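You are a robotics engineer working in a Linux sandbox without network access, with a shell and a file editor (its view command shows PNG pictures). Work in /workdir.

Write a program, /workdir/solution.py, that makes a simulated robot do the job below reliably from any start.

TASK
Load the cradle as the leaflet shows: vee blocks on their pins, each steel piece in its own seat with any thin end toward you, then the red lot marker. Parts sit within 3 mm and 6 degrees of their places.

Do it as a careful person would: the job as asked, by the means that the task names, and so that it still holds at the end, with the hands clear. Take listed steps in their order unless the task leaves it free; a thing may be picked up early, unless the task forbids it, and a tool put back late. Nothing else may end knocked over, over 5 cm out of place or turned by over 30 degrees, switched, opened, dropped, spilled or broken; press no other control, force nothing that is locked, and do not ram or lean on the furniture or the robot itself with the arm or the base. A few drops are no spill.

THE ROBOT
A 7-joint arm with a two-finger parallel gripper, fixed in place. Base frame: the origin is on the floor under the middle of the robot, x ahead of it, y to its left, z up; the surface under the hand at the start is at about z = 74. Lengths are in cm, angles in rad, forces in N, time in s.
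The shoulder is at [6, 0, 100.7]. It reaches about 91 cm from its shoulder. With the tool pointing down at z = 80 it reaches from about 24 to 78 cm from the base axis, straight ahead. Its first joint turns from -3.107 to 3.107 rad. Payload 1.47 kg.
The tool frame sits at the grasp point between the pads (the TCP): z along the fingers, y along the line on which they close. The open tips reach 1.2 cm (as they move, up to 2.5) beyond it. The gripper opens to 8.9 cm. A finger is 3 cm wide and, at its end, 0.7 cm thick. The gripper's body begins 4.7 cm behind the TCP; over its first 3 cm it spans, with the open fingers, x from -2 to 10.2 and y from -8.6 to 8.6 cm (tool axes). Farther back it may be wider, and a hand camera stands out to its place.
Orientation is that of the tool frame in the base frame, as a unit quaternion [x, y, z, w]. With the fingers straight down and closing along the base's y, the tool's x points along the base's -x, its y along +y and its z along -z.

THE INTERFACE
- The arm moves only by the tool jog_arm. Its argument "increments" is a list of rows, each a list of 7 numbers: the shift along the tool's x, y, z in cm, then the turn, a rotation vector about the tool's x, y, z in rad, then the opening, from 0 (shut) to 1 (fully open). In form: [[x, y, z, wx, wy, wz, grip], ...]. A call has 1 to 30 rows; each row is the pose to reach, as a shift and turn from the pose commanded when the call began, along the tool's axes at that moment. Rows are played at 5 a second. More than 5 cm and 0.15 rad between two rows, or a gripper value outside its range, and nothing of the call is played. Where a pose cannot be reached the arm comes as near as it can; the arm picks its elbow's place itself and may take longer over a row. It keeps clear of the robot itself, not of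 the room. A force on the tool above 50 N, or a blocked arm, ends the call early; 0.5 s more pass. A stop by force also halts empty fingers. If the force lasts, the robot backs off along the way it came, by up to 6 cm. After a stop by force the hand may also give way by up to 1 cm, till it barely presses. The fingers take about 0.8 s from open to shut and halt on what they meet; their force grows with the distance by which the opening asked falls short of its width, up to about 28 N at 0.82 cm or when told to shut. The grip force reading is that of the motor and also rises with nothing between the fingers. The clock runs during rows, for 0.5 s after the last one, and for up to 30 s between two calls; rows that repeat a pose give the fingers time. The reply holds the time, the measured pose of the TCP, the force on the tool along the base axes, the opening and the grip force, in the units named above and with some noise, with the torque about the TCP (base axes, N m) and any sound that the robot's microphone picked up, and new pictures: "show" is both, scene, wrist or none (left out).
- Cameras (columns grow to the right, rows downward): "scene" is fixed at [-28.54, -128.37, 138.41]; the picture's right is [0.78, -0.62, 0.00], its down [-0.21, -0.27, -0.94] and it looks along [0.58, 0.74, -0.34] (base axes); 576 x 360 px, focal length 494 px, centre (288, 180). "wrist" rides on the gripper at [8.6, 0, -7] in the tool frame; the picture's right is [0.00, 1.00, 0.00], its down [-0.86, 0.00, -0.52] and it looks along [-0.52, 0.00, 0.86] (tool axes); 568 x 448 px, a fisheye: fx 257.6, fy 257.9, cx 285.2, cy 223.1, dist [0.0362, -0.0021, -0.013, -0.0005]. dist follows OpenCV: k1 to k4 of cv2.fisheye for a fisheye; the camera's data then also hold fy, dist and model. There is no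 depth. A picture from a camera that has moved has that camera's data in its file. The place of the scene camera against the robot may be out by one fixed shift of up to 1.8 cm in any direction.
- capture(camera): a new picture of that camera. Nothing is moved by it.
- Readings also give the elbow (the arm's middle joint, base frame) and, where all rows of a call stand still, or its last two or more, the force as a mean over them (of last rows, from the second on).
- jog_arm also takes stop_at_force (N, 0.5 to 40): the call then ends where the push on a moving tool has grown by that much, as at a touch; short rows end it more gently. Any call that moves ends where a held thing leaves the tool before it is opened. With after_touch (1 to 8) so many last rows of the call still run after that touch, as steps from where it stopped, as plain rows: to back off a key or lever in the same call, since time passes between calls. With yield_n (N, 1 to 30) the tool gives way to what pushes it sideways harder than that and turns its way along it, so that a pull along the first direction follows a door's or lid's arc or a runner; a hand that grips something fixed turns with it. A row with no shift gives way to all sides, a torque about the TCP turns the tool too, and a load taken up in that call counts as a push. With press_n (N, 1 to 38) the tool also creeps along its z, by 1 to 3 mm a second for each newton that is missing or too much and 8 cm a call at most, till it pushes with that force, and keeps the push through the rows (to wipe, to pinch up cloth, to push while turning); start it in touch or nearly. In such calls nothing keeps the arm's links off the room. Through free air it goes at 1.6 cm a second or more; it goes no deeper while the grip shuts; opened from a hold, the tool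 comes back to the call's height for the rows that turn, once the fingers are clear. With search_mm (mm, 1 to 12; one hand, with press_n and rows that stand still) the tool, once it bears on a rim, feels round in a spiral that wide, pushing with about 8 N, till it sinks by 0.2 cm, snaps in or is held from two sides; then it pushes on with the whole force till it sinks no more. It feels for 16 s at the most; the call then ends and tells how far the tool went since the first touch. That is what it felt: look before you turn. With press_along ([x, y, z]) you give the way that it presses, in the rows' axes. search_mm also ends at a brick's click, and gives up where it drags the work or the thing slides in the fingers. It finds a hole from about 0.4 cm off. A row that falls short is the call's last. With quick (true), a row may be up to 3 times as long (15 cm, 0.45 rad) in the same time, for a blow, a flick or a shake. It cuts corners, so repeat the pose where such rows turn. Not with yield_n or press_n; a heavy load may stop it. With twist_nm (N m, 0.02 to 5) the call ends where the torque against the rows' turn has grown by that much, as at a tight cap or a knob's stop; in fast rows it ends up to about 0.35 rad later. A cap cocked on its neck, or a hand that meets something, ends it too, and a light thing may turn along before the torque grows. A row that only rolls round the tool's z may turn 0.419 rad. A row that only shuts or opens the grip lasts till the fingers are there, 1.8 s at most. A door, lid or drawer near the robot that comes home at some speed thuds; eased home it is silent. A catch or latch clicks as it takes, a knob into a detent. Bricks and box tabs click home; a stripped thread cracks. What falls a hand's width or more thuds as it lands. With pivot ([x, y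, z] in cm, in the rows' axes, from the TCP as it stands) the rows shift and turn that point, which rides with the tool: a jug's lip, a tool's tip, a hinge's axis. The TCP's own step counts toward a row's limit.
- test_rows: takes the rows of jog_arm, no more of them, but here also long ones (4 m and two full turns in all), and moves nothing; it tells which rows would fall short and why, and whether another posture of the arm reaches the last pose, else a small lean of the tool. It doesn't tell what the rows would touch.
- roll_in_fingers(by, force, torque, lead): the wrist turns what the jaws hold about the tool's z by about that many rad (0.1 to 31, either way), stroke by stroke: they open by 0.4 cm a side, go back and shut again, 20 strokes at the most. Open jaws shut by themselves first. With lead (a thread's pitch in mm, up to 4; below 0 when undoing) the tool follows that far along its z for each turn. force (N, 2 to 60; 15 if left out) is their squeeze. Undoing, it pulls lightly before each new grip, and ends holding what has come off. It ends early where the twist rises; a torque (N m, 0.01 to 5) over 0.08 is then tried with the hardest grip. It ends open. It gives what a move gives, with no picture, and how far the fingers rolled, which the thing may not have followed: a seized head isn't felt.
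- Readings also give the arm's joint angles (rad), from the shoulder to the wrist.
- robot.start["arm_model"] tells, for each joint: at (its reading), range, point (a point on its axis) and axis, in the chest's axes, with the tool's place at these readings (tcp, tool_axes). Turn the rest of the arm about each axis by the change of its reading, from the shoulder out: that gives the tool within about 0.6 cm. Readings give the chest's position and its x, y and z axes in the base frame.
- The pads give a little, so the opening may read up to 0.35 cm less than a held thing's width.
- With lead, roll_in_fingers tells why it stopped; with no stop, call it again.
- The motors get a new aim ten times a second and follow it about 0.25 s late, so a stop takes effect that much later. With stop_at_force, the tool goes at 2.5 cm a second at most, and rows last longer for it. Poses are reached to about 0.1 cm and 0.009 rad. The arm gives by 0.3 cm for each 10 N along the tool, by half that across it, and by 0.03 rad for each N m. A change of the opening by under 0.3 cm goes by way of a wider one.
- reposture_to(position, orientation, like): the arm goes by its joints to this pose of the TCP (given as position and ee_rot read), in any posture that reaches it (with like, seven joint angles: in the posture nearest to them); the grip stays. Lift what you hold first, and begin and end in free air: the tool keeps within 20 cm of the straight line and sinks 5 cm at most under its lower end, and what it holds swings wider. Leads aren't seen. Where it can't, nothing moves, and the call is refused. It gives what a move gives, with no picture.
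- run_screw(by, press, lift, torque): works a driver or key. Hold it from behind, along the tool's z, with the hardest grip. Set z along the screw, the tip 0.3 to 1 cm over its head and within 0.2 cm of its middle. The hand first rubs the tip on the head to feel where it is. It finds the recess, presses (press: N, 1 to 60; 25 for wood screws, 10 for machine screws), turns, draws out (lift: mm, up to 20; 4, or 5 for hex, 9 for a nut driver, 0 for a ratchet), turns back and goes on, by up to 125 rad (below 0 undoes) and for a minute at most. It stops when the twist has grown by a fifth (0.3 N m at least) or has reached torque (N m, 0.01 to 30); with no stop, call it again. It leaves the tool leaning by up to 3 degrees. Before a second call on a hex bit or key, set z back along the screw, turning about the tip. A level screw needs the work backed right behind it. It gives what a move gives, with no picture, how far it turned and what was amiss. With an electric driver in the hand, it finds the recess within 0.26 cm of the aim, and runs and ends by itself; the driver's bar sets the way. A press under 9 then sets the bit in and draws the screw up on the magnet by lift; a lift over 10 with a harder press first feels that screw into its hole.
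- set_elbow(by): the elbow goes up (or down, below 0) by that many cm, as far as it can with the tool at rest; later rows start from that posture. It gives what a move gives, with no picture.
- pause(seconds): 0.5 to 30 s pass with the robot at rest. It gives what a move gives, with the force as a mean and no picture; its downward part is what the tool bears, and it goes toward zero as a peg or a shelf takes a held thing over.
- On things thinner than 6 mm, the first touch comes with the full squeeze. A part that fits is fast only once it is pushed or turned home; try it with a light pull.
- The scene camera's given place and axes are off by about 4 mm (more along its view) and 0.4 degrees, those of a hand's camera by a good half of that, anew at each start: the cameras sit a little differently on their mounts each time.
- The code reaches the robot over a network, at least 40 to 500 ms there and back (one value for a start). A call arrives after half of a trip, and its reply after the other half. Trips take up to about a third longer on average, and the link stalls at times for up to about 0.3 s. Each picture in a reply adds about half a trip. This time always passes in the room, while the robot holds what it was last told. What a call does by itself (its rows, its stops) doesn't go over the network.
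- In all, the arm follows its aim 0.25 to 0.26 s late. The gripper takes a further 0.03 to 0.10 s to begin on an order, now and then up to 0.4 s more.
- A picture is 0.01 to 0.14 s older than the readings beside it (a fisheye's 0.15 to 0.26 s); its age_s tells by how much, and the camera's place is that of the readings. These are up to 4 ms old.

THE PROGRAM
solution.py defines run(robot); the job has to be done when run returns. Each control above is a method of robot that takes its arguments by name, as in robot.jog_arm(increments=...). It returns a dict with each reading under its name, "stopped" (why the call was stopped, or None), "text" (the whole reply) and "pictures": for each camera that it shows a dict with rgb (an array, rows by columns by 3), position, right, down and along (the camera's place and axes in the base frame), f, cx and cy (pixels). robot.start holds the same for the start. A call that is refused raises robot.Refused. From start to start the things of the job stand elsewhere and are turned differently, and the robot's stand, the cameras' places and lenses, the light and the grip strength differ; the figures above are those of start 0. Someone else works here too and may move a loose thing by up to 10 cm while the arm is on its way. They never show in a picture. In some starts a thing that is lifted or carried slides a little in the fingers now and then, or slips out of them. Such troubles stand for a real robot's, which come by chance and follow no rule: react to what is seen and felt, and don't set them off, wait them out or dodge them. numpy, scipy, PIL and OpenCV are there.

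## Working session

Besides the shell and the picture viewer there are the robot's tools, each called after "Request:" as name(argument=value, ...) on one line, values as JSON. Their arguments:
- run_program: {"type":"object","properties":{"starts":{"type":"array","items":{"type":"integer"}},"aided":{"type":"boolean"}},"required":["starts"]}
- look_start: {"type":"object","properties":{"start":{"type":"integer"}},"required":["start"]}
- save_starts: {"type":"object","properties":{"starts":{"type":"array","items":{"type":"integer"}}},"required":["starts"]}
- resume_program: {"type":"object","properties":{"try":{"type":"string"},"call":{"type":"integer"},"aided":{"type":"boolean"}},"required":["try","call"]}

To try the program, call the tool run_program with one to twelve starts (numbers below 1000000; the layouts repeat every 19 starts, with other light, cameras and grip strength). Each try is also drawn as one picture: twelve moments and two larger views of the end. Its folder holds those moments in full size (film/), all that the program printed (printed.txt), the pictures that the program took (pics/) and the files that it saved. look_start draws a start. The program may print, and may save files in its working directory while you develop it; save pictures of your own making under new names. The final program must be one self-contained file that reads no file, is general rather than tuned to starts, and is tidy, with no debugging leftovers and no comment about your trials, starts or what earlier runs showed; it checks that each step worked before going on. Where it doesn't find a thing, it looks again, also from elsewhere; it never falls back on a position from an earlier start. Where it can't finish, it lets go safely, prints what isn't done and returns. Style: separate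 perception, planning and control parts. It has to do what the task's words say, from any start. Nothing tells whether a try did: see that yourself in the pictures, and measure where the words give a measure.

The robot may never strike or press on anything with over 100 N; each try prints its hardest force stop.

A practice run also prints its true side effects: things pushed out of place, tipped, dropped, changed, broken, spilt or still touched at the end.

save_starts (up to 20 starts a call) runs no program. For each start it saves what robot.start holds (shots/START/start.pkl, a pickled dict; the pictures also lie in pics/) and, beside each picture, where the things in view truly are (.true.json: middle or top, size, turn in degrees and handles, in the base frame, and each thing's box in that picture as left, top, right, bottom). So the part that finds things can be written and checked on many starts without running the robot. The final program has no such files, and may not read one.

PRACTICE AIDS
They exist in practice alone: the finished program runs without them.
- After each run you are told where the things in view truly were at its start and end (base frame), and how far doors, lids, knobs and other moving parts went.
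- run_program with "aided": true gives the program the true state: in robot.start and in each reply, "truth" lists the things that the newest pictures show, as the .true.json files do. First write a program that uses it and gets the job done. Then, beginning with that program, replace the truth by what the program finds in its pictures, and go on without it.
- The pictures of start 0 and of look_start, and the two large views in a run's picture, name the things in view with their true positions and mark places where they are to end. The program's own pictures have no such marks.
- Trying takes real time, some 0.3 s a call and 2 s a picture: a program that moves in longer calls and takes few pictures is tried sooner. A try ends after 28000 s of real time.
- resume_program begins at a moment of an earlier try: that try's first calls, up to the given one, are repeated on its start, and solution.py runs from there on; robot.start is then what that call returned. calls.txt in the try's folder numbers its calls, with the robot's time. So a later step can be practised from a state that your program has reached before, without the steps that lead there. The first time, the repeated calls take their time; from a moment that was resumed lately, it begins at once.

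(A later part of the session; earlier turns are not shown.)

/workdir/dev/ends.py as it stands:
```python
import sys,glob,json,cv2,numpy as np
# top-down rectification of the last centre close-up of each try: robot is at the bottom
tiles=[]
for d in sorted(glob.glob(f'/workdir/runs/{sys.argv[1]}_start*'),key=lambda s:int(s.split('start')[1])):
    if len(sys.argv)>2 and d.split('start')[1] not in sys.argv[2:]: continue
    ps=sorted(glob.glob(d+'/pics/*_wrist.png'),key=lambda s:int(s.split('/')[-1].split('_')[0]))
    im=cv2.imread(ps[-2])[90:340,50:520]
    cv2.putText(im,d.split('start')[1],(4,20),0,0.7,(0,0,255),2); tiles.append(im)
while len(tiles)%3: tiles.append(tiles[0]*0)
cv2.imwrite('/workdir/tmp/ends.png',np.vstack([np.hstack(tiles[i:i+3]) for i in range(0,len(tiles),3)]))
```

View /workdir/tmp/m1.png

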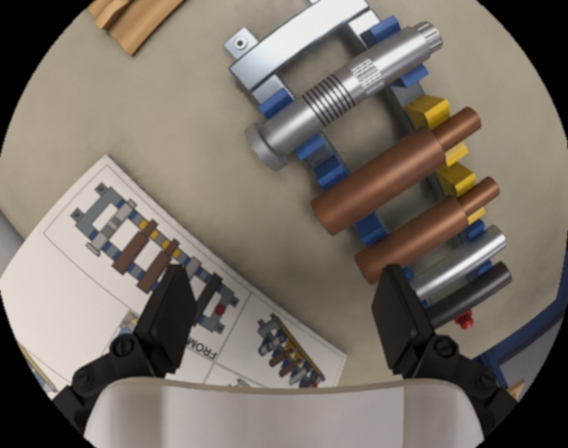

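Request:
run_program(starts=[107,108,109,110,111,112,113,2045,30417,51236,77018,412009])

```text
start 107: the program ran to its end; ended at 659 s after 273 calls; force stops 0; side effects: none; picture: runs/029_start107/film.png
truly, at the start (base frame, cm): low vee block middle [64.4, 18.4, 75.3], turned -56.0 degrees; low vee block middle [43.9, -0.8, 75.3], turned 45.0 degrees; low vee block middle [51.0, 12.2, 75.3], turned 39.0 degrees; low vee block middle [69.8, 7.0, 75.3], turned -78.0 degrees; low vee block middle [71.9, 27.1, 75.3], turned 78.0 degrees; low vee block middle [63.5, 11.1, 75.3], turned 62.0 degrees; low vee block middle [47.6, -23.7, 75.3], turned -143.0 degrees; high vee block middle [80.2, 10.2, 75.6], turned -34.0 degrees; high vee block middle [40.5, 13.0, 75.6], turned 52.0 degrees; low vee block middle [57.2, 19.0, 75.3], turned 56.0 degrees; lot marker middle [54.3, 25.9, 76.2], turned 152.0 degrees; dark round blank middle [75.8, -47.5, 75.4], turned 11.0 degrees; bright round blank middle [39.0, -19.2, 75.3], turned -170.0 degrees; rusty stepped blank middle [70.4, -42.5, 75.5], turned -151.0 degrees; rusty stepped blank middle [43.9, -59.7, 76.3], turned -161.0 degrees; flanged shaft middle [44.0, -37.6, 75.4], turned -108.0 degrees
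truly, at the end (base frame, cm): low vee block middle [54.9, -9.8, 77.7], turned 90.0 degrees; low vee block middle [63.3, -22.2, 77.7], turned 90.0 degrees; low vee block middle [63.3, -28.4, 77.7], turned 90.0 degrees; low vee block middle [63.3, -3.6, 77.7], turned 90.0 degrees; low vee block middle [54.9, -28.4, 77.7], turned 90.0 degrees; low vee block middle [63.3, -9.8, 77.7], turned 90.0 degrees; low vee block middle [63.3, -16.0, 77.7], turned -90.0 degrees; high vee block middle [54.9, -22.2, 78.0], turned -90.0 degrees; high vee block middle [54.9, -16.0, 78.0], turned 90.0 degrees; low vee block middle [54.9, -3.6, 77.7], turned 90.0 degrees; lot marker middle [59.1, 1.0, 78.6], turned -148.0 degrees; dark round blank middle [59.1, -3.6, 79.6], turned -90.0 degrees; bright round blank middle [59.0, -9.8, 79.5], turned -90.0 degrees; rusty stepped blank middle [59.1, -22.2, 79.7], turned 90.0 degrees; rusty stepped blank middle [59.0, -16.0, 79.7], turned -90.0 degrees; flanged shaft middle [59.2, -28.4, 79.4], turned -90.0 degrees
The cradle is loaded.

start 108: the program ran to its end; ended at 696 s after 240 calls; force stops 0; side effects: none; picture: runs/029_start108/film.png
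truly, at the start (base frame, cm): low vee block middle [59.2, 32.2, 75.3], turned 108.0 degrees; low vee block middle [44.5, 19.9, 75.3], turned 81.0 degrees; low vee block middle [34.3, 34.9, 75.3], turned -99.0 degrees; low vee block middle [55.4, 43.0, 75.3], turned -96.0 degrees; low vee block middle [49.2, 54.4, 75.3], turned -119.0 degrees; low vee block middle [64.3, 49.4, 75.3], turned 70.0 degrees; low vee block middle [64.0, 23.0, 75.3], turned 80.0 degrees; high vee block middle [39.1, 28.3, 75.6], turned -145.0 degrees; high vee block middle [74.9, 39.3, 75.6], turned 40.0 degrees; low vee block middle [47.1, 34.0, 75.3], turned 158.0 degrees; lot marker middle [42.4, 13.0, 76.2], turned -38.0 degrees; dark round blank middle [62.5, -1.5, 75.4], turned 175.0 degrees; bright round blank middle [40.0, -30.9, 76.7], turned 14.0 degrees; rusty stepped blank middle [35.8, -10.6, 75.5], turned -55.0 degrees; rusty stepped blank middle [32.9, 6.6, 75.5], turned 164.0 degrees; flanged shaft middle [64.0, -31.2, 75.8], turned -72.0 degrees
truly, at the end (base frame, cm): low vee block middle [58.3, 9.0, 77.7], turned 90.0 degrees; low vee block middle [58.3, 15.2, 77.7], turned 90.0 degrees; low vee block middle [58.3, -3.4, 77.7], turned -90.0 degrees; low vee block middle [49.9, 21.4, 77.7], turned -90.0 degrees; low vee block middle [49.9, -3.4, 77.7], turned -90.0 degrees; low vee block middle [49.9, 15.2, 77.7], turned 90.0 degrees; low vee block middle [58.3, 21.4, 77.7], turned 90.0 degrees; high vee block middle [49.9, 9.0, 78.0], turned -90.0 degrees; high vee block middle [49.9, 2.8, 78.0], turned 90.0 degrees; low vee block middle [58.3, 2.8, 77.7], turned -90.0 degrees; lot marker middle [54.1, 26.0, 78.6], turned 37.0 degrees; dark round blank middle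 [54.1, 21.4, 79.6], turned 90.0 degrees; bright round blank middle [54.0, 15.2, 79.5], turned 90.0 degrees; rusty stepped blank middle [54.1, 2.8, 79.7], turned -90.0 degrees; rusty stepped blank middle [54.1, 9.0, 79.7], turned -90.0 degrees; flanged shaft middle [54.2, -3.4, 79.4], turned -90.0 degrees
The cradle is loaded.

start 109: the program ran to its end; ended at 697 s after 286 calls; force stops 0; side effects: none; picture: runs/029_start109/film.png
truly, at the start (base frame, cm): low vee block middle [45.9, 15.8, 75.3], turned 5.0 degrees; low vee block middle [69.0, 21.3, 75.3], turned -29.0 degrees; low vee block middle [82.6, 17.3, 75.3], turned 53.0 degrees; low vee block middle [44.8, 37.1, 75.3], turned 116.0 degrees; low vee block middle [58.3, 39.3, 75.3], turned 117.0 degrees; low vee block middle [54.5, 6.7, 75.3], turned 117.0 degrees; low vee block middle [76.2, 29.7, 75.3], turned -166.0 degrees; high vee block middle [53.7, 25.7, 75.6], turned 16.0 degrees; high vee block middle [75.6, 14.4, 75.6], turned 164.0 degrees; low vee block middle [65.2, 29.2, 75.3], turned 89.0 degrees; lot marker middle [47.6, -3.5, 76.2], turned -71.0 degrees; dark round blank middle [70.4, -28.2, 75.4], turned -94.0 degrees; bright round blank middle [51.0, -24.6, 75.3], turned 49.0 degrees; rusty stepped blank middle [80.8, -43.7, 75.5], turned 118.0 degrees; rusty stepped blank middle [50.1, -51.7, 75.7], turned -17.0 degrees; flanged shaft middle [58.6, -40.8, 76.6], turned 0.0 degrees
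truly, at the end (base frame, cm): low vee block middle [68.3, -6.0, 77.7], turned 90.0 degrees; low vee block middle [68.3, 0.2, 77.7], turned 90.0 degrees; low vee block middle [59.9, -18.4, 77.7], turned 90.0 degrees; low vee block middle [59.9, 0.2, 77.7], turned 90.0 degrees; low vee block middle [59.9, 6.4, 77.7], turned 90.0 degrees; low vee block middle [68.3, 6.5, 77.7], turned 90.0 degrees; low vee block middle [68.3, -18.4, 77.7], turned -90.0 degrees; high vee block middle [59.9, -12.2, 78.0], turned 90.0 degrees; high vee block middle [59.9, -6.0, 78.0], turned -90.0 degrees; low vee block middle [68.3, -12.1, 77.7], turned 90.0 degrees; lot marker middle [64.1, 11.1, 78.6], turned 34.0 degrees; dark round blank middle [63.9, 6.5, 79.6], turned -90.0 degrees; bright round blank middle [64.1, 0.2, 79.5], turned 90.0 degrees; rusty stepped blank middle [64.1, -12.2, 79.7], turned -90.0 degrees; rusty stepped blank middle [64.1, -6.0, 79.7], turned -90.0 degrees; flanged shaft middle [64.2, -18.4, 79.4], turned -90.0 degrees
low vee block for far pins 1: stopped in row 8: the held thing left the tool
The cradle is loaded.

start 110: the program ran to its end; ended at 553 s after 241 calls; force stops 0; side effects: none; picture: runs/029_start110/film.png
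truly, at the start (base frame, cm): low vee block middle [64.8, 6.8, 75.3], turned 133.0 degrees; low vee block middle [52.7, 17.1, 75.3], turned 124.0 degrees; low vee block middle [37.7, 39.4, 75.3], turned -158.0 degrees; low vee block middle [64.0, -0.4, 75.3], turned -80.0 degrees; low vee block middle [40.4, -6.7, 75.3], turned -62.0 degrees; low vee block middle [62.1, 32.2, 75.3], turned -144.0 degrees; low vee block middle [43.7, 37.1, 75.3], turned 75.0 degrees; high vee block middle [40.4, 11.7, 75.6], turned -20.0 degrees; high vee block middle [44.0, 23.8, 75.6], turned 131.0 degrees; low vee block middle [34.1, 24.7, 75.3], turned 86.0 degrees; lot marker middle [35.6, 1.7, 76.2], turned -39.0 degrees; dark round blank middle [55.3, -38.5, 76.8], turned 0.0 degrees; bright round blank middle [40.8, -26.4, 75.3], turned 82.0 degrees; rusty stepped blank middle [69.3, -36.7, 75.5], turned 23.0 degrees; rusty stepped blank middle [61.9, -26.7, 75.7], turned -178.0 degrees; flanged shaft middle [49.1, -38.3, 76.6], turned 0.0 degrees
truly, at the end (base frame, cm): low vee block middle [58.3, 6.4, 77.7], turned 90.0 degrees; low vee block middle [58.3, -12.2, 77.7], turned -90.0 degrees; low vee block middle [49.9, -18.4, 77.7], turned -90.0 degrees; low vee block middle [58.3, 0.2, 77.7], turned 90.0 degrees; low vee block middle [58.3, -6.0, 77.7], turned 90.0 degrees; low vee block middle [49.9, 6.4, 77.7], turned -90.0 degrees; low vee block middle [49.9, 0.2, 77.7], turned 90.0 degrees; high vee block middle [49.9, -6.0, 78.0], turned 90.0 degrees; high vee block middle [49.9, -12.2, 78.0], turned -90.0 degrees; low vee block middle [58.3, -18.4, 77.7], turned 90.0 degrees; lot marker middle [54.1, 11.0, 78.6], turned 51.0 degrees; dark round blank middle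 [54.0, 6.4, 79.6], turned 90.0 degrees; bright round blank middle [54.0, 0.2, 79.5], turned 90.0 degrees; rusty stepped blank middle [54.1, -12.2, 79.7], turned -90.0 degrees; rusty stepped blank middle [54.1, -6.0, 79.7], turned -90.0 degrees; flanged shaft middle [54.1, -18.4, 79.4], turned -90.0 degrees
The cradle is loaded.

start 111: the program ran to its end; ended at 828 s after 343 calls; force stops 0; side effects: none; picture: runs/029_start111/film.png
truly, at the start (base frame, cm): low vee block middle [39.1, 9.6, 75.3], turned 110.0 degrees; low vee block middle [42.6, 23.7, 75.3], turned -179.0 degrees; low vee block middle [31.9, 13.4, 75.3], turned 51.0 degrees; low vee block middle [50.8, 7.9, 75.3], turned 50.0 degrees; low vee block middle [28.3, -2.2, 75.3], turned -123.0 degrees; low vee block middle [49.0, 14.4, 75.3], turned 89.0 degrees; low vee block middle [35.2, -26.2, 75.3], turned 71.0 degrees; high vee block middle [73.3, 8.3, 75.6], turned -7.0 degrees; high vee block middle [68.2, 20.9, 75.6], turned -63.0 degrees; low vee block middle [57.8, -11.4, 75.3], turned 143.0 degrees; lot marker middle [43.8, 15.4, 76.2], turned -103.0 degrees; dark round blank middle [58.1, -35.8, 75.4], turned -10.0 degrees; bright round blank middle [28.8, -33.4, 75.3], turned -174.0 degrees; rusty stepped blank middle [61.6, -65.4, 75.5], turned 104.0 degrees; rusty stepped blank middle [71.4, -47.8, 75.5], turned -95.0 degrees; flanged shaft middle [36.8, -37.6, 75.4], turned 161.0 degrees
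truly, at the end (base frame, cm): low vee block middle [53.3, -33.4, 77.7], turned -90.0 degrees; low vee block middle [44.9, -33.4, 77.7], turned -90.0 degrees; low vee block middle [44.9, -14.8, 77.7], turned 90.0 degrees; low vee block middle [53.3, -21.0, 77.7], turned 90.0 degrees; low vee block middle [53.3, -27.2, 77.7], turned -90.0 degrees; low vee block middle [44.9, -8.6, 77.7], turned 90.0 degrees; low vee block middle [53.3, -14.8, 77.7], turned -90.0 degrees; high vee block middle [44.9, -27.2, 78.0], turned -90.0 degrees; high vee block middle [44.9, -21.0, 78.0], turned 90.0 degrees; low vee block middle [53.3, -8.6, 77.7], turned 90.0 degrees; lot marker middle [49.1, -4.0, 78.6], turned -28.0 degrees; dark round blank middle [49.1, -8.6, 79.6], turned 90.0 degrees; bright round blank middle [49.2, -14.8, 79.5], turned -90.0 degrees; rusty stepped blank middle [49.1, -27.2, 79.7], turned -90.0 degrees; rusty stepped blank middle [49.1, -21.0, 79.7], turned -90.0 degrees; flanged shaft middle [49.2, -33.4, 79.4], turned -90.0 degrees
high vee block for near pins 3: stopped in row 14: the held thing left the tool
high vee block for near pins 3: it is no longer where it was seen
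high vee block for near pins 3: stopped in row 2: the held thing left the tool
rusty stepped blank for seat 4: stopped in row 4: the held thing left the tool
The cradle is loaded.

start 112: the program ran to its end; ended at 786 s after 311 calls; force stops 0; side effects: none; picture: runs/029_start112/film.png
truly, at the start (base frame, cm): low vee block middle [33.6, 52.3, 75.3], turned 137.0 degrees; low vee block middle [46.1, 17.4, 75.3], turned 137.0 degrees; low vee block middle [27.1, 52.6, 75.3], turned -50.0 degrees; low vee block middle [47.2, 64.9, 75.3], turned 55.0 degrees; low vee block middle [43.9, 47.7, 75.3], turned -55.0 degrees; low vee block middle [32.0, 16.6, 75.3], turned 2.0 degrees; low vee block middle [55.2, 39.9, 75.3], turned -46.0 degrees; high vee block middle [17.5, 30.0, 75.6], turned -31.0 degrees; high vee block middle [40.0, 15.4, 75.6], turned 94.0 degrees; low vee block middle [25.0, 36.0, 75.3], turned -99.0 degrees; lot marker middle [32.0, 39.3, 76.2], turned 150.0 degrees; dark round blank middle [53.6, 8.5, 75.4], turned -162.0 degrees; bright round blank middle [88.0, -7.2, 75.7], turned -97.0 degrees; rusty stepped blank middle [85.0, 10.7, 75.5], turned 37.0 degrees; rusty stepped blank middle [71.7, -11.8, 76.9], turned 47.0 degrees; flanged shaft middle [51.0, -4.4, 75.4], turned -117.0 degrees
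truly, at the end (base frame, cm): low vee block middle [41.4, 29.2, 77.7], turned 135.0 degrees; low vee block middle [51.7, 30.7, 77.7], turned -45.0 degrees; low vee block middle [45.8, 24.8, 77.7], turned -45.0 degrees; low vee block middle [58.9, 11.6, 77.7], turned 135.0 degrees; low vee block middle [56.1, 26.4, 77.7], turned -45.0 degrees; low vee block middle [60.5, 22.0, 77.7], turned 135.0 degrees; low vee block middle [47.3, 35.1, 77.7], turned 135.0 degrees; high vee block middle [54.5, 16.0, 78.0], turned -45.0 degrees; high vee block middle [50.1, 20.4, 78.0], turned 135.0 degrees; low vee block middle [64.8, 17.6, 77.7], turned -45.0 degrees; lot marker middle [41.1, 35.4, 78.6], turned -134.0 degrees; dark round blank middle [44.3, 32.1, 79.6], turned -45.0 degrees; bright round blank middle [48.7, 27.7, 79.5], turned -45.0 degrees; rusty stepped blank middle [57.5, 19.0, 79.7], turned -45.0 degrees; rusty stepped blank middle [53.0, 23.3, 79.7], turned -45.0 degrees; flanged shaft middle [61.9, 14.7, 79.4], turned -45.0 degrees
low vee block for far pins 1: it is no longer where it was seen
low vee block for far pins 1: stopped in row 20: the held thing left the tool
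The cradle is loaded.

start 113: the program ran to its end; ended at 644 s after 270 calls; force stops 0; side effects: none; picture: runs/029_start113/film.png
truly, at the start (base frame, cm): low vee block middle [48.1, 15.2, 75.3], turned -158.0 degrees; low vee block middle [27.9, -6.3, 75.3], turned -173.0 degrees; low vee block middle [36.5, 21.3, 75.3], turned 86.0 degrees; low vee block middle [46.4, 33.7, 75.3], turned -76.0 degrees; low vee block middle [63.9, 17.7, 75.3], turned -96.0 degrees; low vee block middle [33.7, -0.5, 75.3], turned -34.0 degrees; low vee block middle [71.0, 29.8, 75.3], turned 117.0 degrees; high vee block middle [61.9, 4.7, 75.6], turned -125.0 degrees; high vee block middle [31.5, -12.3, 75.6], turned 30.0 degrees; low vee block middle [29.7, 7.5, 75.3], turned 53.0 degrees; lot marker middle [59.6, -2.5, 76.2], turned 30.0 degrees; dark round blank middle [51.6, -47.7, 76.8], turned 8.0 degrees; bright round blank middle [47.3, -58.6, 75.7], turned -1.0 degrees; rusty stepped blank middle [63.1, -47.0, 76.0], turned -83.0 degrees; rusty stepped blank middle [39.5, -50.7, 76.9], turned 8.0 degrees; flanged shaft middle [36.3, -22.6, 75.4], turned 146.0 degrees
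truly, at the end (base frame, cm): low vee block middle [53.3, 1.4, 77.7], turned -90.0 degrees; low vee block middle [53.3, -11.0, 77.7], turned -90.0 degrees; low vee block middle [44.9, 1.4, 77.7], turned 90.0 degrees; low vee block middle [44.9, -4.8, 77.7], turned -90.0 degrees; low vee block middle [53.3, -23.4, 77.7], turned -90.0 degrees; low vee block middle [53.3, -4.8, 77.7], turned 90.0 degrees; low vee block middle [44.9, -23.4, 77.7], turned -90.0 degrees; high vee block middle [44.9, -17.2, 78.0], turned 90.0 degrees; high vee block middle [44.9, -11.0, 78.0], turned 90.0 degrees; low vee block middle [53.3, -17.2, 77.7], turned 90.0 degrees; lot marker middle [49.1, 6.1, 78.6], turned -31.0 degrees; dark round blank middle [49.1, 1.4, 79.6], turned 90.0 degrees; bright round blank middle [49.0, -4.8, 79.5], turned 90.0 degrees; rusty stepped blank middle [49.1, -11.0, 79.7], turned -90.0 degrees; rusty stepped blank middle [49.1, -17.2, 79.7], turned -90.0 degrees; flanged shaft middle [49.3, -23.4, 79.4], turned -90.0 degrees
low vee block for far pins 5: it is not between the fingers
The cradle is loaded.

start 2045: the program ran to its end; ended at 974 s after 334 calls; force stops 0; side effects: none; picture: runs/029_start2045/film.png
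truly, at the start (base frame, cm): low vee block middle [64.4, 18.5, 75.3], turned -56.0 degrees; low vee block middle [43.9, -0.8, 75.3], turned 45.0 degrees; low vee block middle [51.0, 12.2, 75.3], turned 39.0 degrees; low vee block middle [69.8, 7.1, 75.3], turned -78.0 degrees; low vee block middle [71.8, 27.1, 75.3], turned 78.0 degrees; low vee block middle [63.5, 11.1, 75.3], turned 62.0 degrees; low vee block middle [47.6, -23.7, 75.3], turned -143.0 degrees; high vee block middle [80.2, 10.3, 75.6], turned -34.0 degrees; high vee block middle [40.5, 13.0, 75.6], turned 52.0 degrees; low vee block middle [57.2, 19.1, 75.3], turned 56.0 degrees; lot marker middle [54.3, 25.9, 76.2], turned 152.0 degrees; dark round blank middle [75.8, -47.5, 75.4], turned 11.0 degrees; bright round blank middle [39.0, -19.2, 75.3], turned -170.0 degrees; rusty stepped blank middle [70.4, -42.5, 75.5], turned -151.0 degrees; rusty stepped blank middle [43.9, -59.7, 76.3], turned -161.0 degrees; flanged shaft middle [44.0, -37.6, 75.4], turned -108.0 degrees
truly, at the end (base frame, cm): low vee block middle [54.9, -9.8, 77.7], turned 90.0 degrees; low vee block middle [63.3, -22.2, 77.7], turned 90.0 degrees; low vee block middle [63.3, -28.4, 77.7], turned 90.0 degrees; low vee block middle [63.3, -3.6, 77.7], turned 90.0 degrees; low vee block middle [54.9, -28.4, 77.7], turned 90.0 degrees; low vee block middle [63.3, -9.8, 77.7], turned 90.0 degrees; low vee block middle [63.3, -16.0, 77.7], turned -90.0 degrees; high vee block middle [54.9, -22.2, 78.0], turned -90.0 degrees; high vee block middle [54.9, -16.0, 78.0], turned 90.0 degrees; low vee block middle [54.9, -3.6, 77.7], turned -90.0 degrees; lot marker middle [59.1, 1.0, 78.6], turned -148.0 degrees; dark round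 blank middle [59.0, -3.6, 79.6], turned -90.0 degrees; bright round blank middle [59.0, -9.8, 79.5], turned -90.0 degrees; rusty stepped blank middle [59.1, -22.2, 79.7], turned 90.0 degrees; rusty stepped blank middle [59.0, -16.0, 79.7], turned -90.0 degrees; flanged shaft middle [59.2, -28.4, 79.4], turned -90.0 degrees
low vee block for near pins 1: stopped in row 7: the held thing left the tool
low vee block for near pins 1: stopped in row 13: the held thing left the tool
low vee block for near pins 5: stopped in row 12: the held thing left the tool
The cradle is loaded.

start 30417: the program ran to its end; ended at 719 s after 294 calls; force stops 0; side effects: none; picture: runs/029_start30417/film.png
truly, at the start (base frame, cm): low vee block middle [33.6, 52.3, 75.3], turned 137.0 degrees; low vee block middle [46.1, 17.4, 75.3], turned 137.0 degrees; low vee block middle [27.1, 52.6, 75.3], turned -50.0 degrees; low vee block middle [47.2, 64.9, 75.3], turned 55.0 degrees; low vee block middle [43.9, 47.7, 75.3], turned -55.0 degrees; low vee block middle [32.0, 16.6, 75.3], turned 2.0 degrees; low vee block middle [55.2, 39.9, 75.3], turned -46.0 degrees; high vee block middle [17.5, 30.0, 75.6], turned -31.0 degrees; high vee block middle [40.0, 15.4, 75.6], turned 94.0 degrees; low vee block middle [25.0, 36.0, 75.3], turned -99.0 degrees; lot marker middle [32.0, 39.3, 76.2], turned 150.0 degrees; dark round blank middle [53.6, 8.5, 75.4], turned -162.0 degrees; bright round blank middle [88.0, -7.2, 75.7], turned -97.0 degrees; rusty stepped blank middle [85.0, 10.7, 75.5], turned 37.0 degrees; rusty stepped blank middle [71.7, -11.8, 76.9], turned 47.0 degrees; flanged shaft middle [51.0, -4.4, 75.4], turned -117.0 degrees
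truly, at the end (base frame, cm): low vee block middle [41.4, 29.2, 77.7], turned 135.0 degrees; low vee block middle [51.7, 30.8, 77.7], turned -45.0 degrees; low vee block middle [45.8, 24.8, 77.7], turned -45.0 degrees; low vee block middle [58.9, 11.6, 77.7], turned 135.0 degrees; low vee block middle [56.1, 26.3, 77.7], turned -45.0 degrees; low vee block middle [60.4, 22.0, 77.7], turned 135.0 degrees; low vee block middle [47.3, 35.1, 77.7], turned 135.0 degrees; high vee block middle [54.5, 16.1, 78.0], turned -45.0 degrees; high vee block middle [50.1, 20.4, 78.0], turned 135.0 degrees; low vee block middle [64.8, 17.6, 77.7], turned -45.0 degrees; lot marker middle [41.1, 35.4, 78.6], turned -134.0 degrees; dark round blank middle [44.4, 32.2, 79.6], turned -45.0 degrees; bright round blank middle [48.8, 27.9, 79.5], turned 135.0 degrees; rusty stepped blank middle [57.5, 19.0, 79.7], turned -45.0 degrees; rusty stepped blank middle [53.1, 23.4, 79.7], turned -45.0 degrees; flanged shaft middle [62.0, 14.7, 79.4], turned -45.0 degrees
The cradle is loaded.

start 51236: the program ran to its end; ended at 711 s after 277 calls; force stops 0; side effects: none; picture: runs/029_start51236/film.png
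truly, at the start (base frame, cm): low vee block middle [64.4, 18.5, 75.3], turned -56.0 degrees; low vee block middle [43.9, -0.8, 75.3], turned 45.0 degrees; low vee block middle [51.0, 12.2, 75.3], turned 39.0 degrees; low vee block middle [69.8, 7.1, 75.3], turned -78.0 degrees; low vee block middle [71.8, 27.1, 75.3], turned 78.0 degrees; low vee block middle [63.5, 11.1, 75.3], turned 62.0 degrees; low vee block middle [47.6, -23.7, 75.3], turned -143.0 degrees; high vee block middle [80.2, 10.3, 75.6], turned -34.0 degrees; high vee block middle [40.5, 13.0, 75.6], turned 52.0 degrees; low vee block middle [57.2, 19.1, 75.3], turned 56.0 degrees; lot marker middle [54.3, 25.9, 76.2], turned 152.0 degrees; dark round blank middle [75.8, -47.5, 75.4], turned 11.0 degrees; bright round blank middle [39.0, -19.2, 75.3], turned -170.0 degrees; rusty stepped blank middle [70.4, -42.5, 75.5], turned -151.0 degrees; rusty stepped blank middle [43.9, -59.7, 76.3], turned -161.0 degrees; flanged shaft middle [44.0, -37.6, 75.4], turned -108.0 degrees
truly, at the end (base frame, cm): low vee block middle [54.9, -9.8, 77.7], turned 90.0 degrees; low vee block middle [63.3, -22.2, 77.7], turned 90.0 degrees; low vee block middle [63.3, -28.4, 77.7], turned 90.0 degrees; low vee block middle [63.3, -3.6, 77.7], turned 90.0 degrees; low vee block middle [54.9, -28.4, 77.7], turned 90.0 degrees; low vee block middle [63.3, -9.8, 77.7], turned 90.0 degrees; low vee block middle [63.3, -16.0, 77.7], turned -90.0 degrees; high vee block middle [54.9, -22.2, 78.0], turned -90.0 degrees; high vee block middle [54.9, -16.0, 78.0], turned 90.0 degrees; low vee block middle [54.9, -3.6, 77.7], turned 90.0 degrees; lot marker middle [59.1, 1.0, 78.6], turned -149.0 degrees; dark round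 blank middle [59.1, -3.6, 79.6], turned 90.0 degrees; bright round blank middle [59.1, -9.8, 79.5], turned -90.0 degrees; rusty stepped blank middle [59.0, -22.2, 79.7], turned 90.0 degrees; rusty stepped blank middle [59.0, -16.0, 79.7], turned -90.0 degrees; flanged shaft middle [59.2, -28.4, 79.4], turned -90.0 degrees
The cradle is loaded.

start 77018: the program ran to its end; ended at 709 s after 279 calls; force stops 0; side effects: none; picture: runs/029_start77018/film.png
truly, at the start (base frame, cm): low vee block middle [68.7, 18.8, 75.3], turned 114.0 degrees; low vee block middle [58.2, 16.4, 75.3], turned -75.0 degrees; low vee block middle [68.6, -0.2, 75.3], turned 19.0 degrees; low vee block middle [82.9, 32.2, 75.3], turned 53.0 degrees; low vee block middle [47.6, 27.9, 75.3], turned 3.0 degrees; low vee block middle [66.7, 12.2, 75.3], turned 170.0 degrees; low vee block middle [52.7, 21.8, 75.3], turned -68.0 degrees; high vee block middle [42.1, 11.3, 75.6], turned -14.0 degrees; high vee block middle [46.6, 1.4, 75.6], turned 33.0 degrees; low vee block middle [41.3, 20.8, 75.3], turned 10.0 degrees; lot marker middle [51.6, 33.4, 76.2], turned -14.0 degrees; dark round blank middle [47.2, -49.8, 76.6], turned -178.0 degrees; bright round blank middle [45.8, -39.6, 75.9], turned -98.0 degrees; rusty stepped blank middle [69.0, -36.6, 75.5], turned -11.0 degrees; rusty stepped blank middle [36.6, -26.1, 75.5], turned 171.0 degrees; flanged shaft middle [53.8, -32.5, 75.4], turned 85.0 degrees
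truly, at the end (base frame, cm): low vee block middle [63.3, -17.2, 77.7], turned -90.0 degrees; low vee block middle [63.3, -11.0, 77.7], turned -90.0 degrees; low vee block middle [63.3, 1.4, 77.7], turned 90.0 degrees; low vee block middle [54.9, -23.4, 77.7], turned 90.0 degrees; low vee block middle [54.9, -4.8, 77.7], turned 90.0 degrees; low vee block middle [63.3, -4.8, 77.7], turned -90.0 degrees; low vee block middle [63.3, -23.4, 77.7], turned -90.0 degrees; high vee block middle [54.9, -17.2, 78.0], turned 90.0 degrees; high vee block middle [54.9, -11.0, 78.0], turned 90.0 degrees; low vee block middle [54.9, 1.4, 77.7], turned 90.0 degrees; lot marker middle [59.1, 6.0, 78.6], turned 45.0 degrees; dark round blank middle [59.0, 1.4, 79.6], turned -90.0 degrees; bright round blank middle [59.1, -4.8, 79.5], turned -90.0 degrees; rusty stepped blank middle [59.1, -17.2, 79.7], turned -90.0 degrees; rusty stepped blank middle [59.0, -11.0, 79.7], turned -90.0 degrees; flanged shaft middle [59.2, -23.4, 79.4], turned -90.0 degrees
low vee block for far pins 4: stopped in row 24: the held thing left the tool
The cradle is loaded.

start 412009: the program ran to its end; ended at 656 s after 247 calls; force stops 0; side effects: none; picture: runs/029_start412009/film.png
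truly, at the start (base frame, cm): low vee block middle [59.2, 32.2, 75.3], turned 108.0 degrees; low vee block middle [44.5, 20.0, 75.3], turned 81.0 degrees; low vee block middle [34.2, 34.9, 75.3], turned -99.0 degrees; low vee block middle [55.4, 43.1, 75.3], turned -96.0 degrees; low vee block middle [49.1, 54.4, 75.3], turned -119.0 degrees; low vee block middle [64.3, 49.4, 75.3], turned 70.0 degrees; low vee block middle [64.0, 23.0, 75.3], turned 80.0 degrees; high vee block middle [39.1, 28.3, 75.6], turned -145.0 degrees; high vee block middle [74.9, 39.3, 75.6], turned 40.0 degrees; low vee block middle [47.1, 34.0, 75.3], turned 158.0 degrees; lot marker middle [42.4, 13.0, 76.2], turned -38.0 degrees; dark round blank middle [62.5, -1.5, 75.4], turned 175.0 degrees; bright round blank middle [40.0, -30.8, 76.7], turned 14.0 degrees; rusty stepped blank middle [35.8, -10.5, 75.5], turned -55.0 degrees; rusty stepped blank middle [32.9, 6.6, 75.5], turned 164.0 degrees; flanged shaft middle [64.1, -31.2, 75.8], turned -72.0 degrees
truly, at the end (base frame, cm): low vee block middle [58.3, 9.0, 77.7], turned 90.0 degrees; low vee block middle [58.3, 15.2, 77.7], turned 90.0 degrees; low vee block middle [58.3, -3.4, 77.7], turned -90.0 degrees; low vee block middle [49.9, 21.4, 77.7], turned -90.0 degrees; low vee block middle [49.9, -3.4, 77.7], turned -90.0 degrees; low vee block middle [49.9, 15.2, 77.7], turned 90.0 degrees; low vee block middle [58.3, 21.4, 77.7], turned 90.0 degrees; high vee block middle [49.9, 9.0, 78.0], turned -90.0 degrees; high vee block middle [49.9, 2.8, 78.0], turned 90.0 degrees; low vee block middle [58.3, 2.8, 77.7], turned -90.0 degrees; lot marker middle [54.1, 26.0, 78.6], turned 37.0 degrees; dark round blank middle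 [54.0, 21.4, 79.6], turned 90.0 degrees; bright round blank middle [54.1, 15.2, 79.5], turned 90.0 degrees; rusty stepped blank middle [54.2, 2.8, 79.7], turned -90.0 degrees; rusty stepped blank middle [54.0, 9.0, 79.7], turned -90.0 degrees; flanged shaft middle [54.2, -3.4, 79.4], turned -90.0 degrees
The cradle is loaded.
```

```bash
cd /workdir && sed -i 's/\[90:340,50:520\]/[20:280,40:530]/' dev/ends.py && python dev/ends.py 029; cmp solution.py runs/029_start107/solution.py && echo same; grep -c 'left the tool' runs/02[89]_*/printed.txt | grep -v ':0' | tr '\n' ' '; echo; cat runs/02[89]_*/printed.txt | sed 's/^[^:]*: //; s/stopped in row [0-9]*: //' | sort | uniq -c | sort -rn | cut -c1-120 | head
```

```text
same
runs/028_start100/printed.txt:1 runs/028_start103/printed.txt:1 runs/028_start104/printed.txt:2 runs/028_start105/printed.txt:2 runs/028_start106/printed.txt:1 runs/028_start98/printed.txt:1 runs/028_start99/printed.txt:1 runs/029_start109/printed.txt:1 runs/029_start111/printed.txt:3 runs/029_start112/printed.txt:1 runs/029_start2045/printed.txt:3 runs/029_start77018/printed.txt:1 
     24 The cradle is loaded.
     18 the held thing left the tool
      3 it is not between the fingers
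      3 it is no longer where it was seen
      1 it has slipped in the fingers
```

View /workdir/tmp/ends.png

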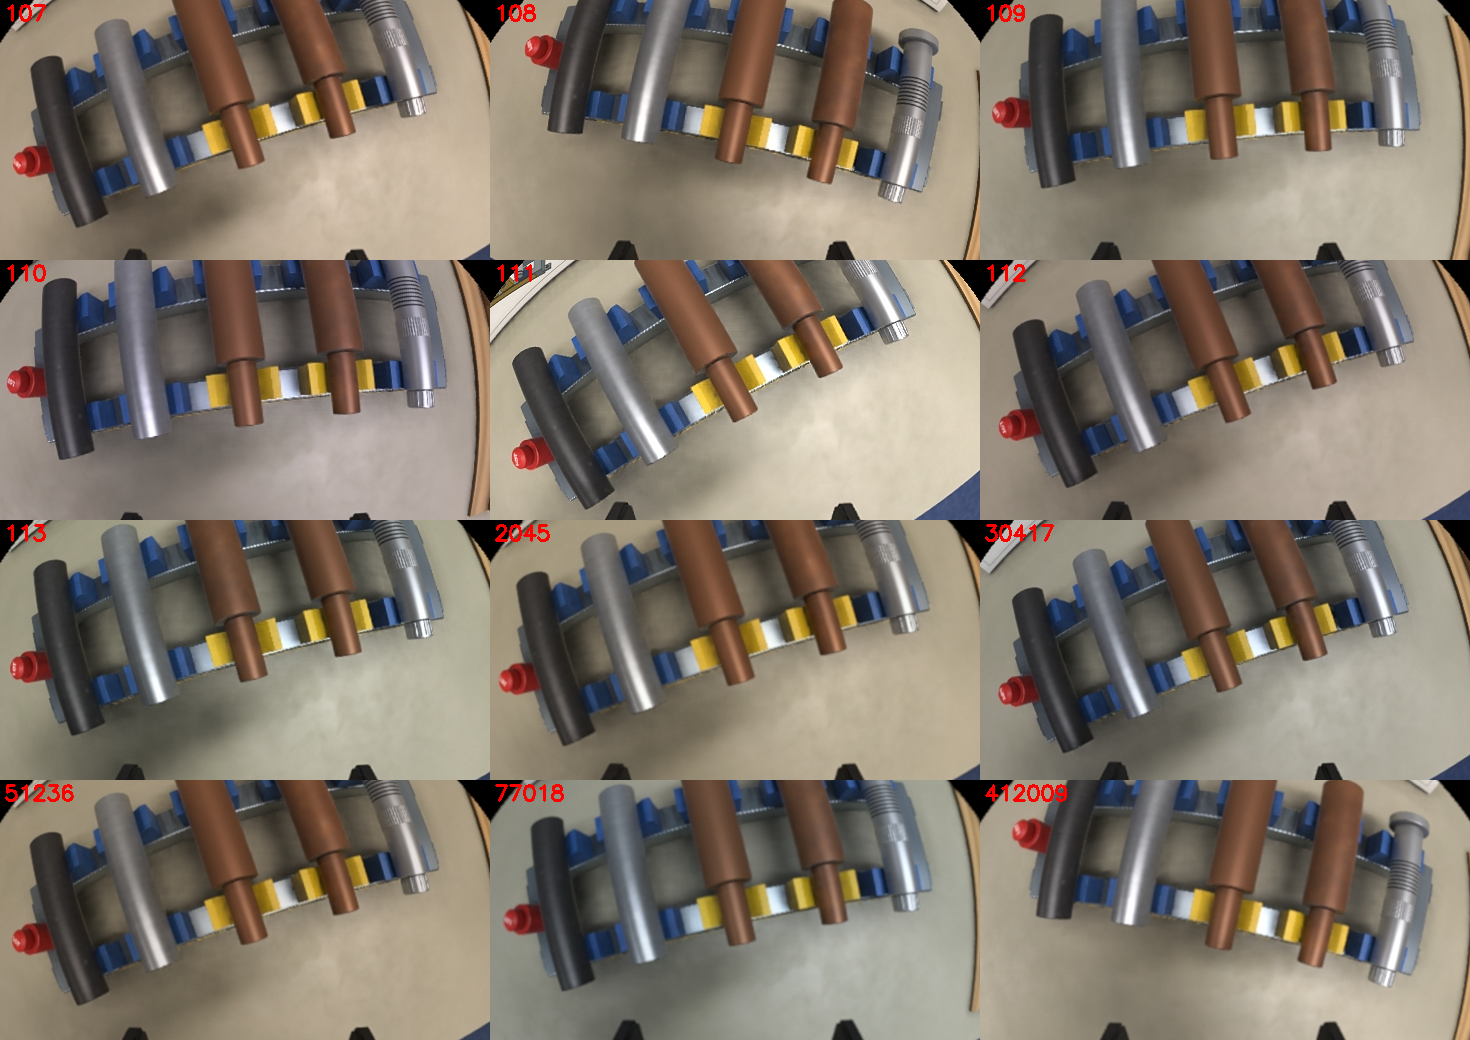

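```bash
cd /workdir && grep -n '#' solution.py | grep -v '# ====' | sed 's/^\([0-9]*\):.*# /\1: /'; echo ---; grep -n 'print(\|import \|open(\|truth' solution.py; cmp solution.py tmp/final_v1.py && echo unchanged
```

```text
18: Models: poses, solids, and the shapes of the things and of the hand
166: in the foot of a block
179: The cradle's frame lies on the bench under its middle: x away from the robot, y to the left.
327: Perception: pictures, colours, and the fitting of models to edges
337: shift, turn, focal length, centre, edge bias
400: wide glare on the bench and the fringes of blue things look like steel
479: their end faces are of another colour
483: the flanks of polished steel mirror the bench
534: A stage of a fit: how many pixels to search, by colour or by contrast, and the noise to expect.
588: Perception: judging how well a model fits
635: Perception: finding the things
678: x and y around the cradle
679: levels of agreement
957: Planning: reach, clearance, paths, viewpoints and grasps
965: costs of grasps
966: the cost of setting a part down on the way
1122: in a tight spot, it is pinched over its edges
1262: a corner of a pitched finger reaches deeper than its middle
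1411: Control: moving the arm and the fingers
1460: in free air the tool is where it is commanded
1510: The job
1514: camera places around the cradle
1515: for each part
1525: the held part, in the tool frame, and how it was taken
1526: where a part was last moved to or lost
1529: --- moving and looking ---
1622: --- picking up ---
1689: --- putting down ---
1839: --- the whole ---
1894: the latter: a picture gave nothing to fit
---
6:from collections import Counter, namedtuple
7:from contextlib import suppress
8:from copy import copy
9:from functools import lru_cache
10:from itertools import product
12:import cv2
13:import numpy as np
14:from scipy.spatial import ConvexHull
15:from scipy.spatial.transform import Rotation
1895:                print(f"{task}: {mishap}")
1902:            print("The cradle is loaded.")
1904:            print("Not done:", ", ".join(map(describe, self.undone())) or "the final check")
unchanged
```

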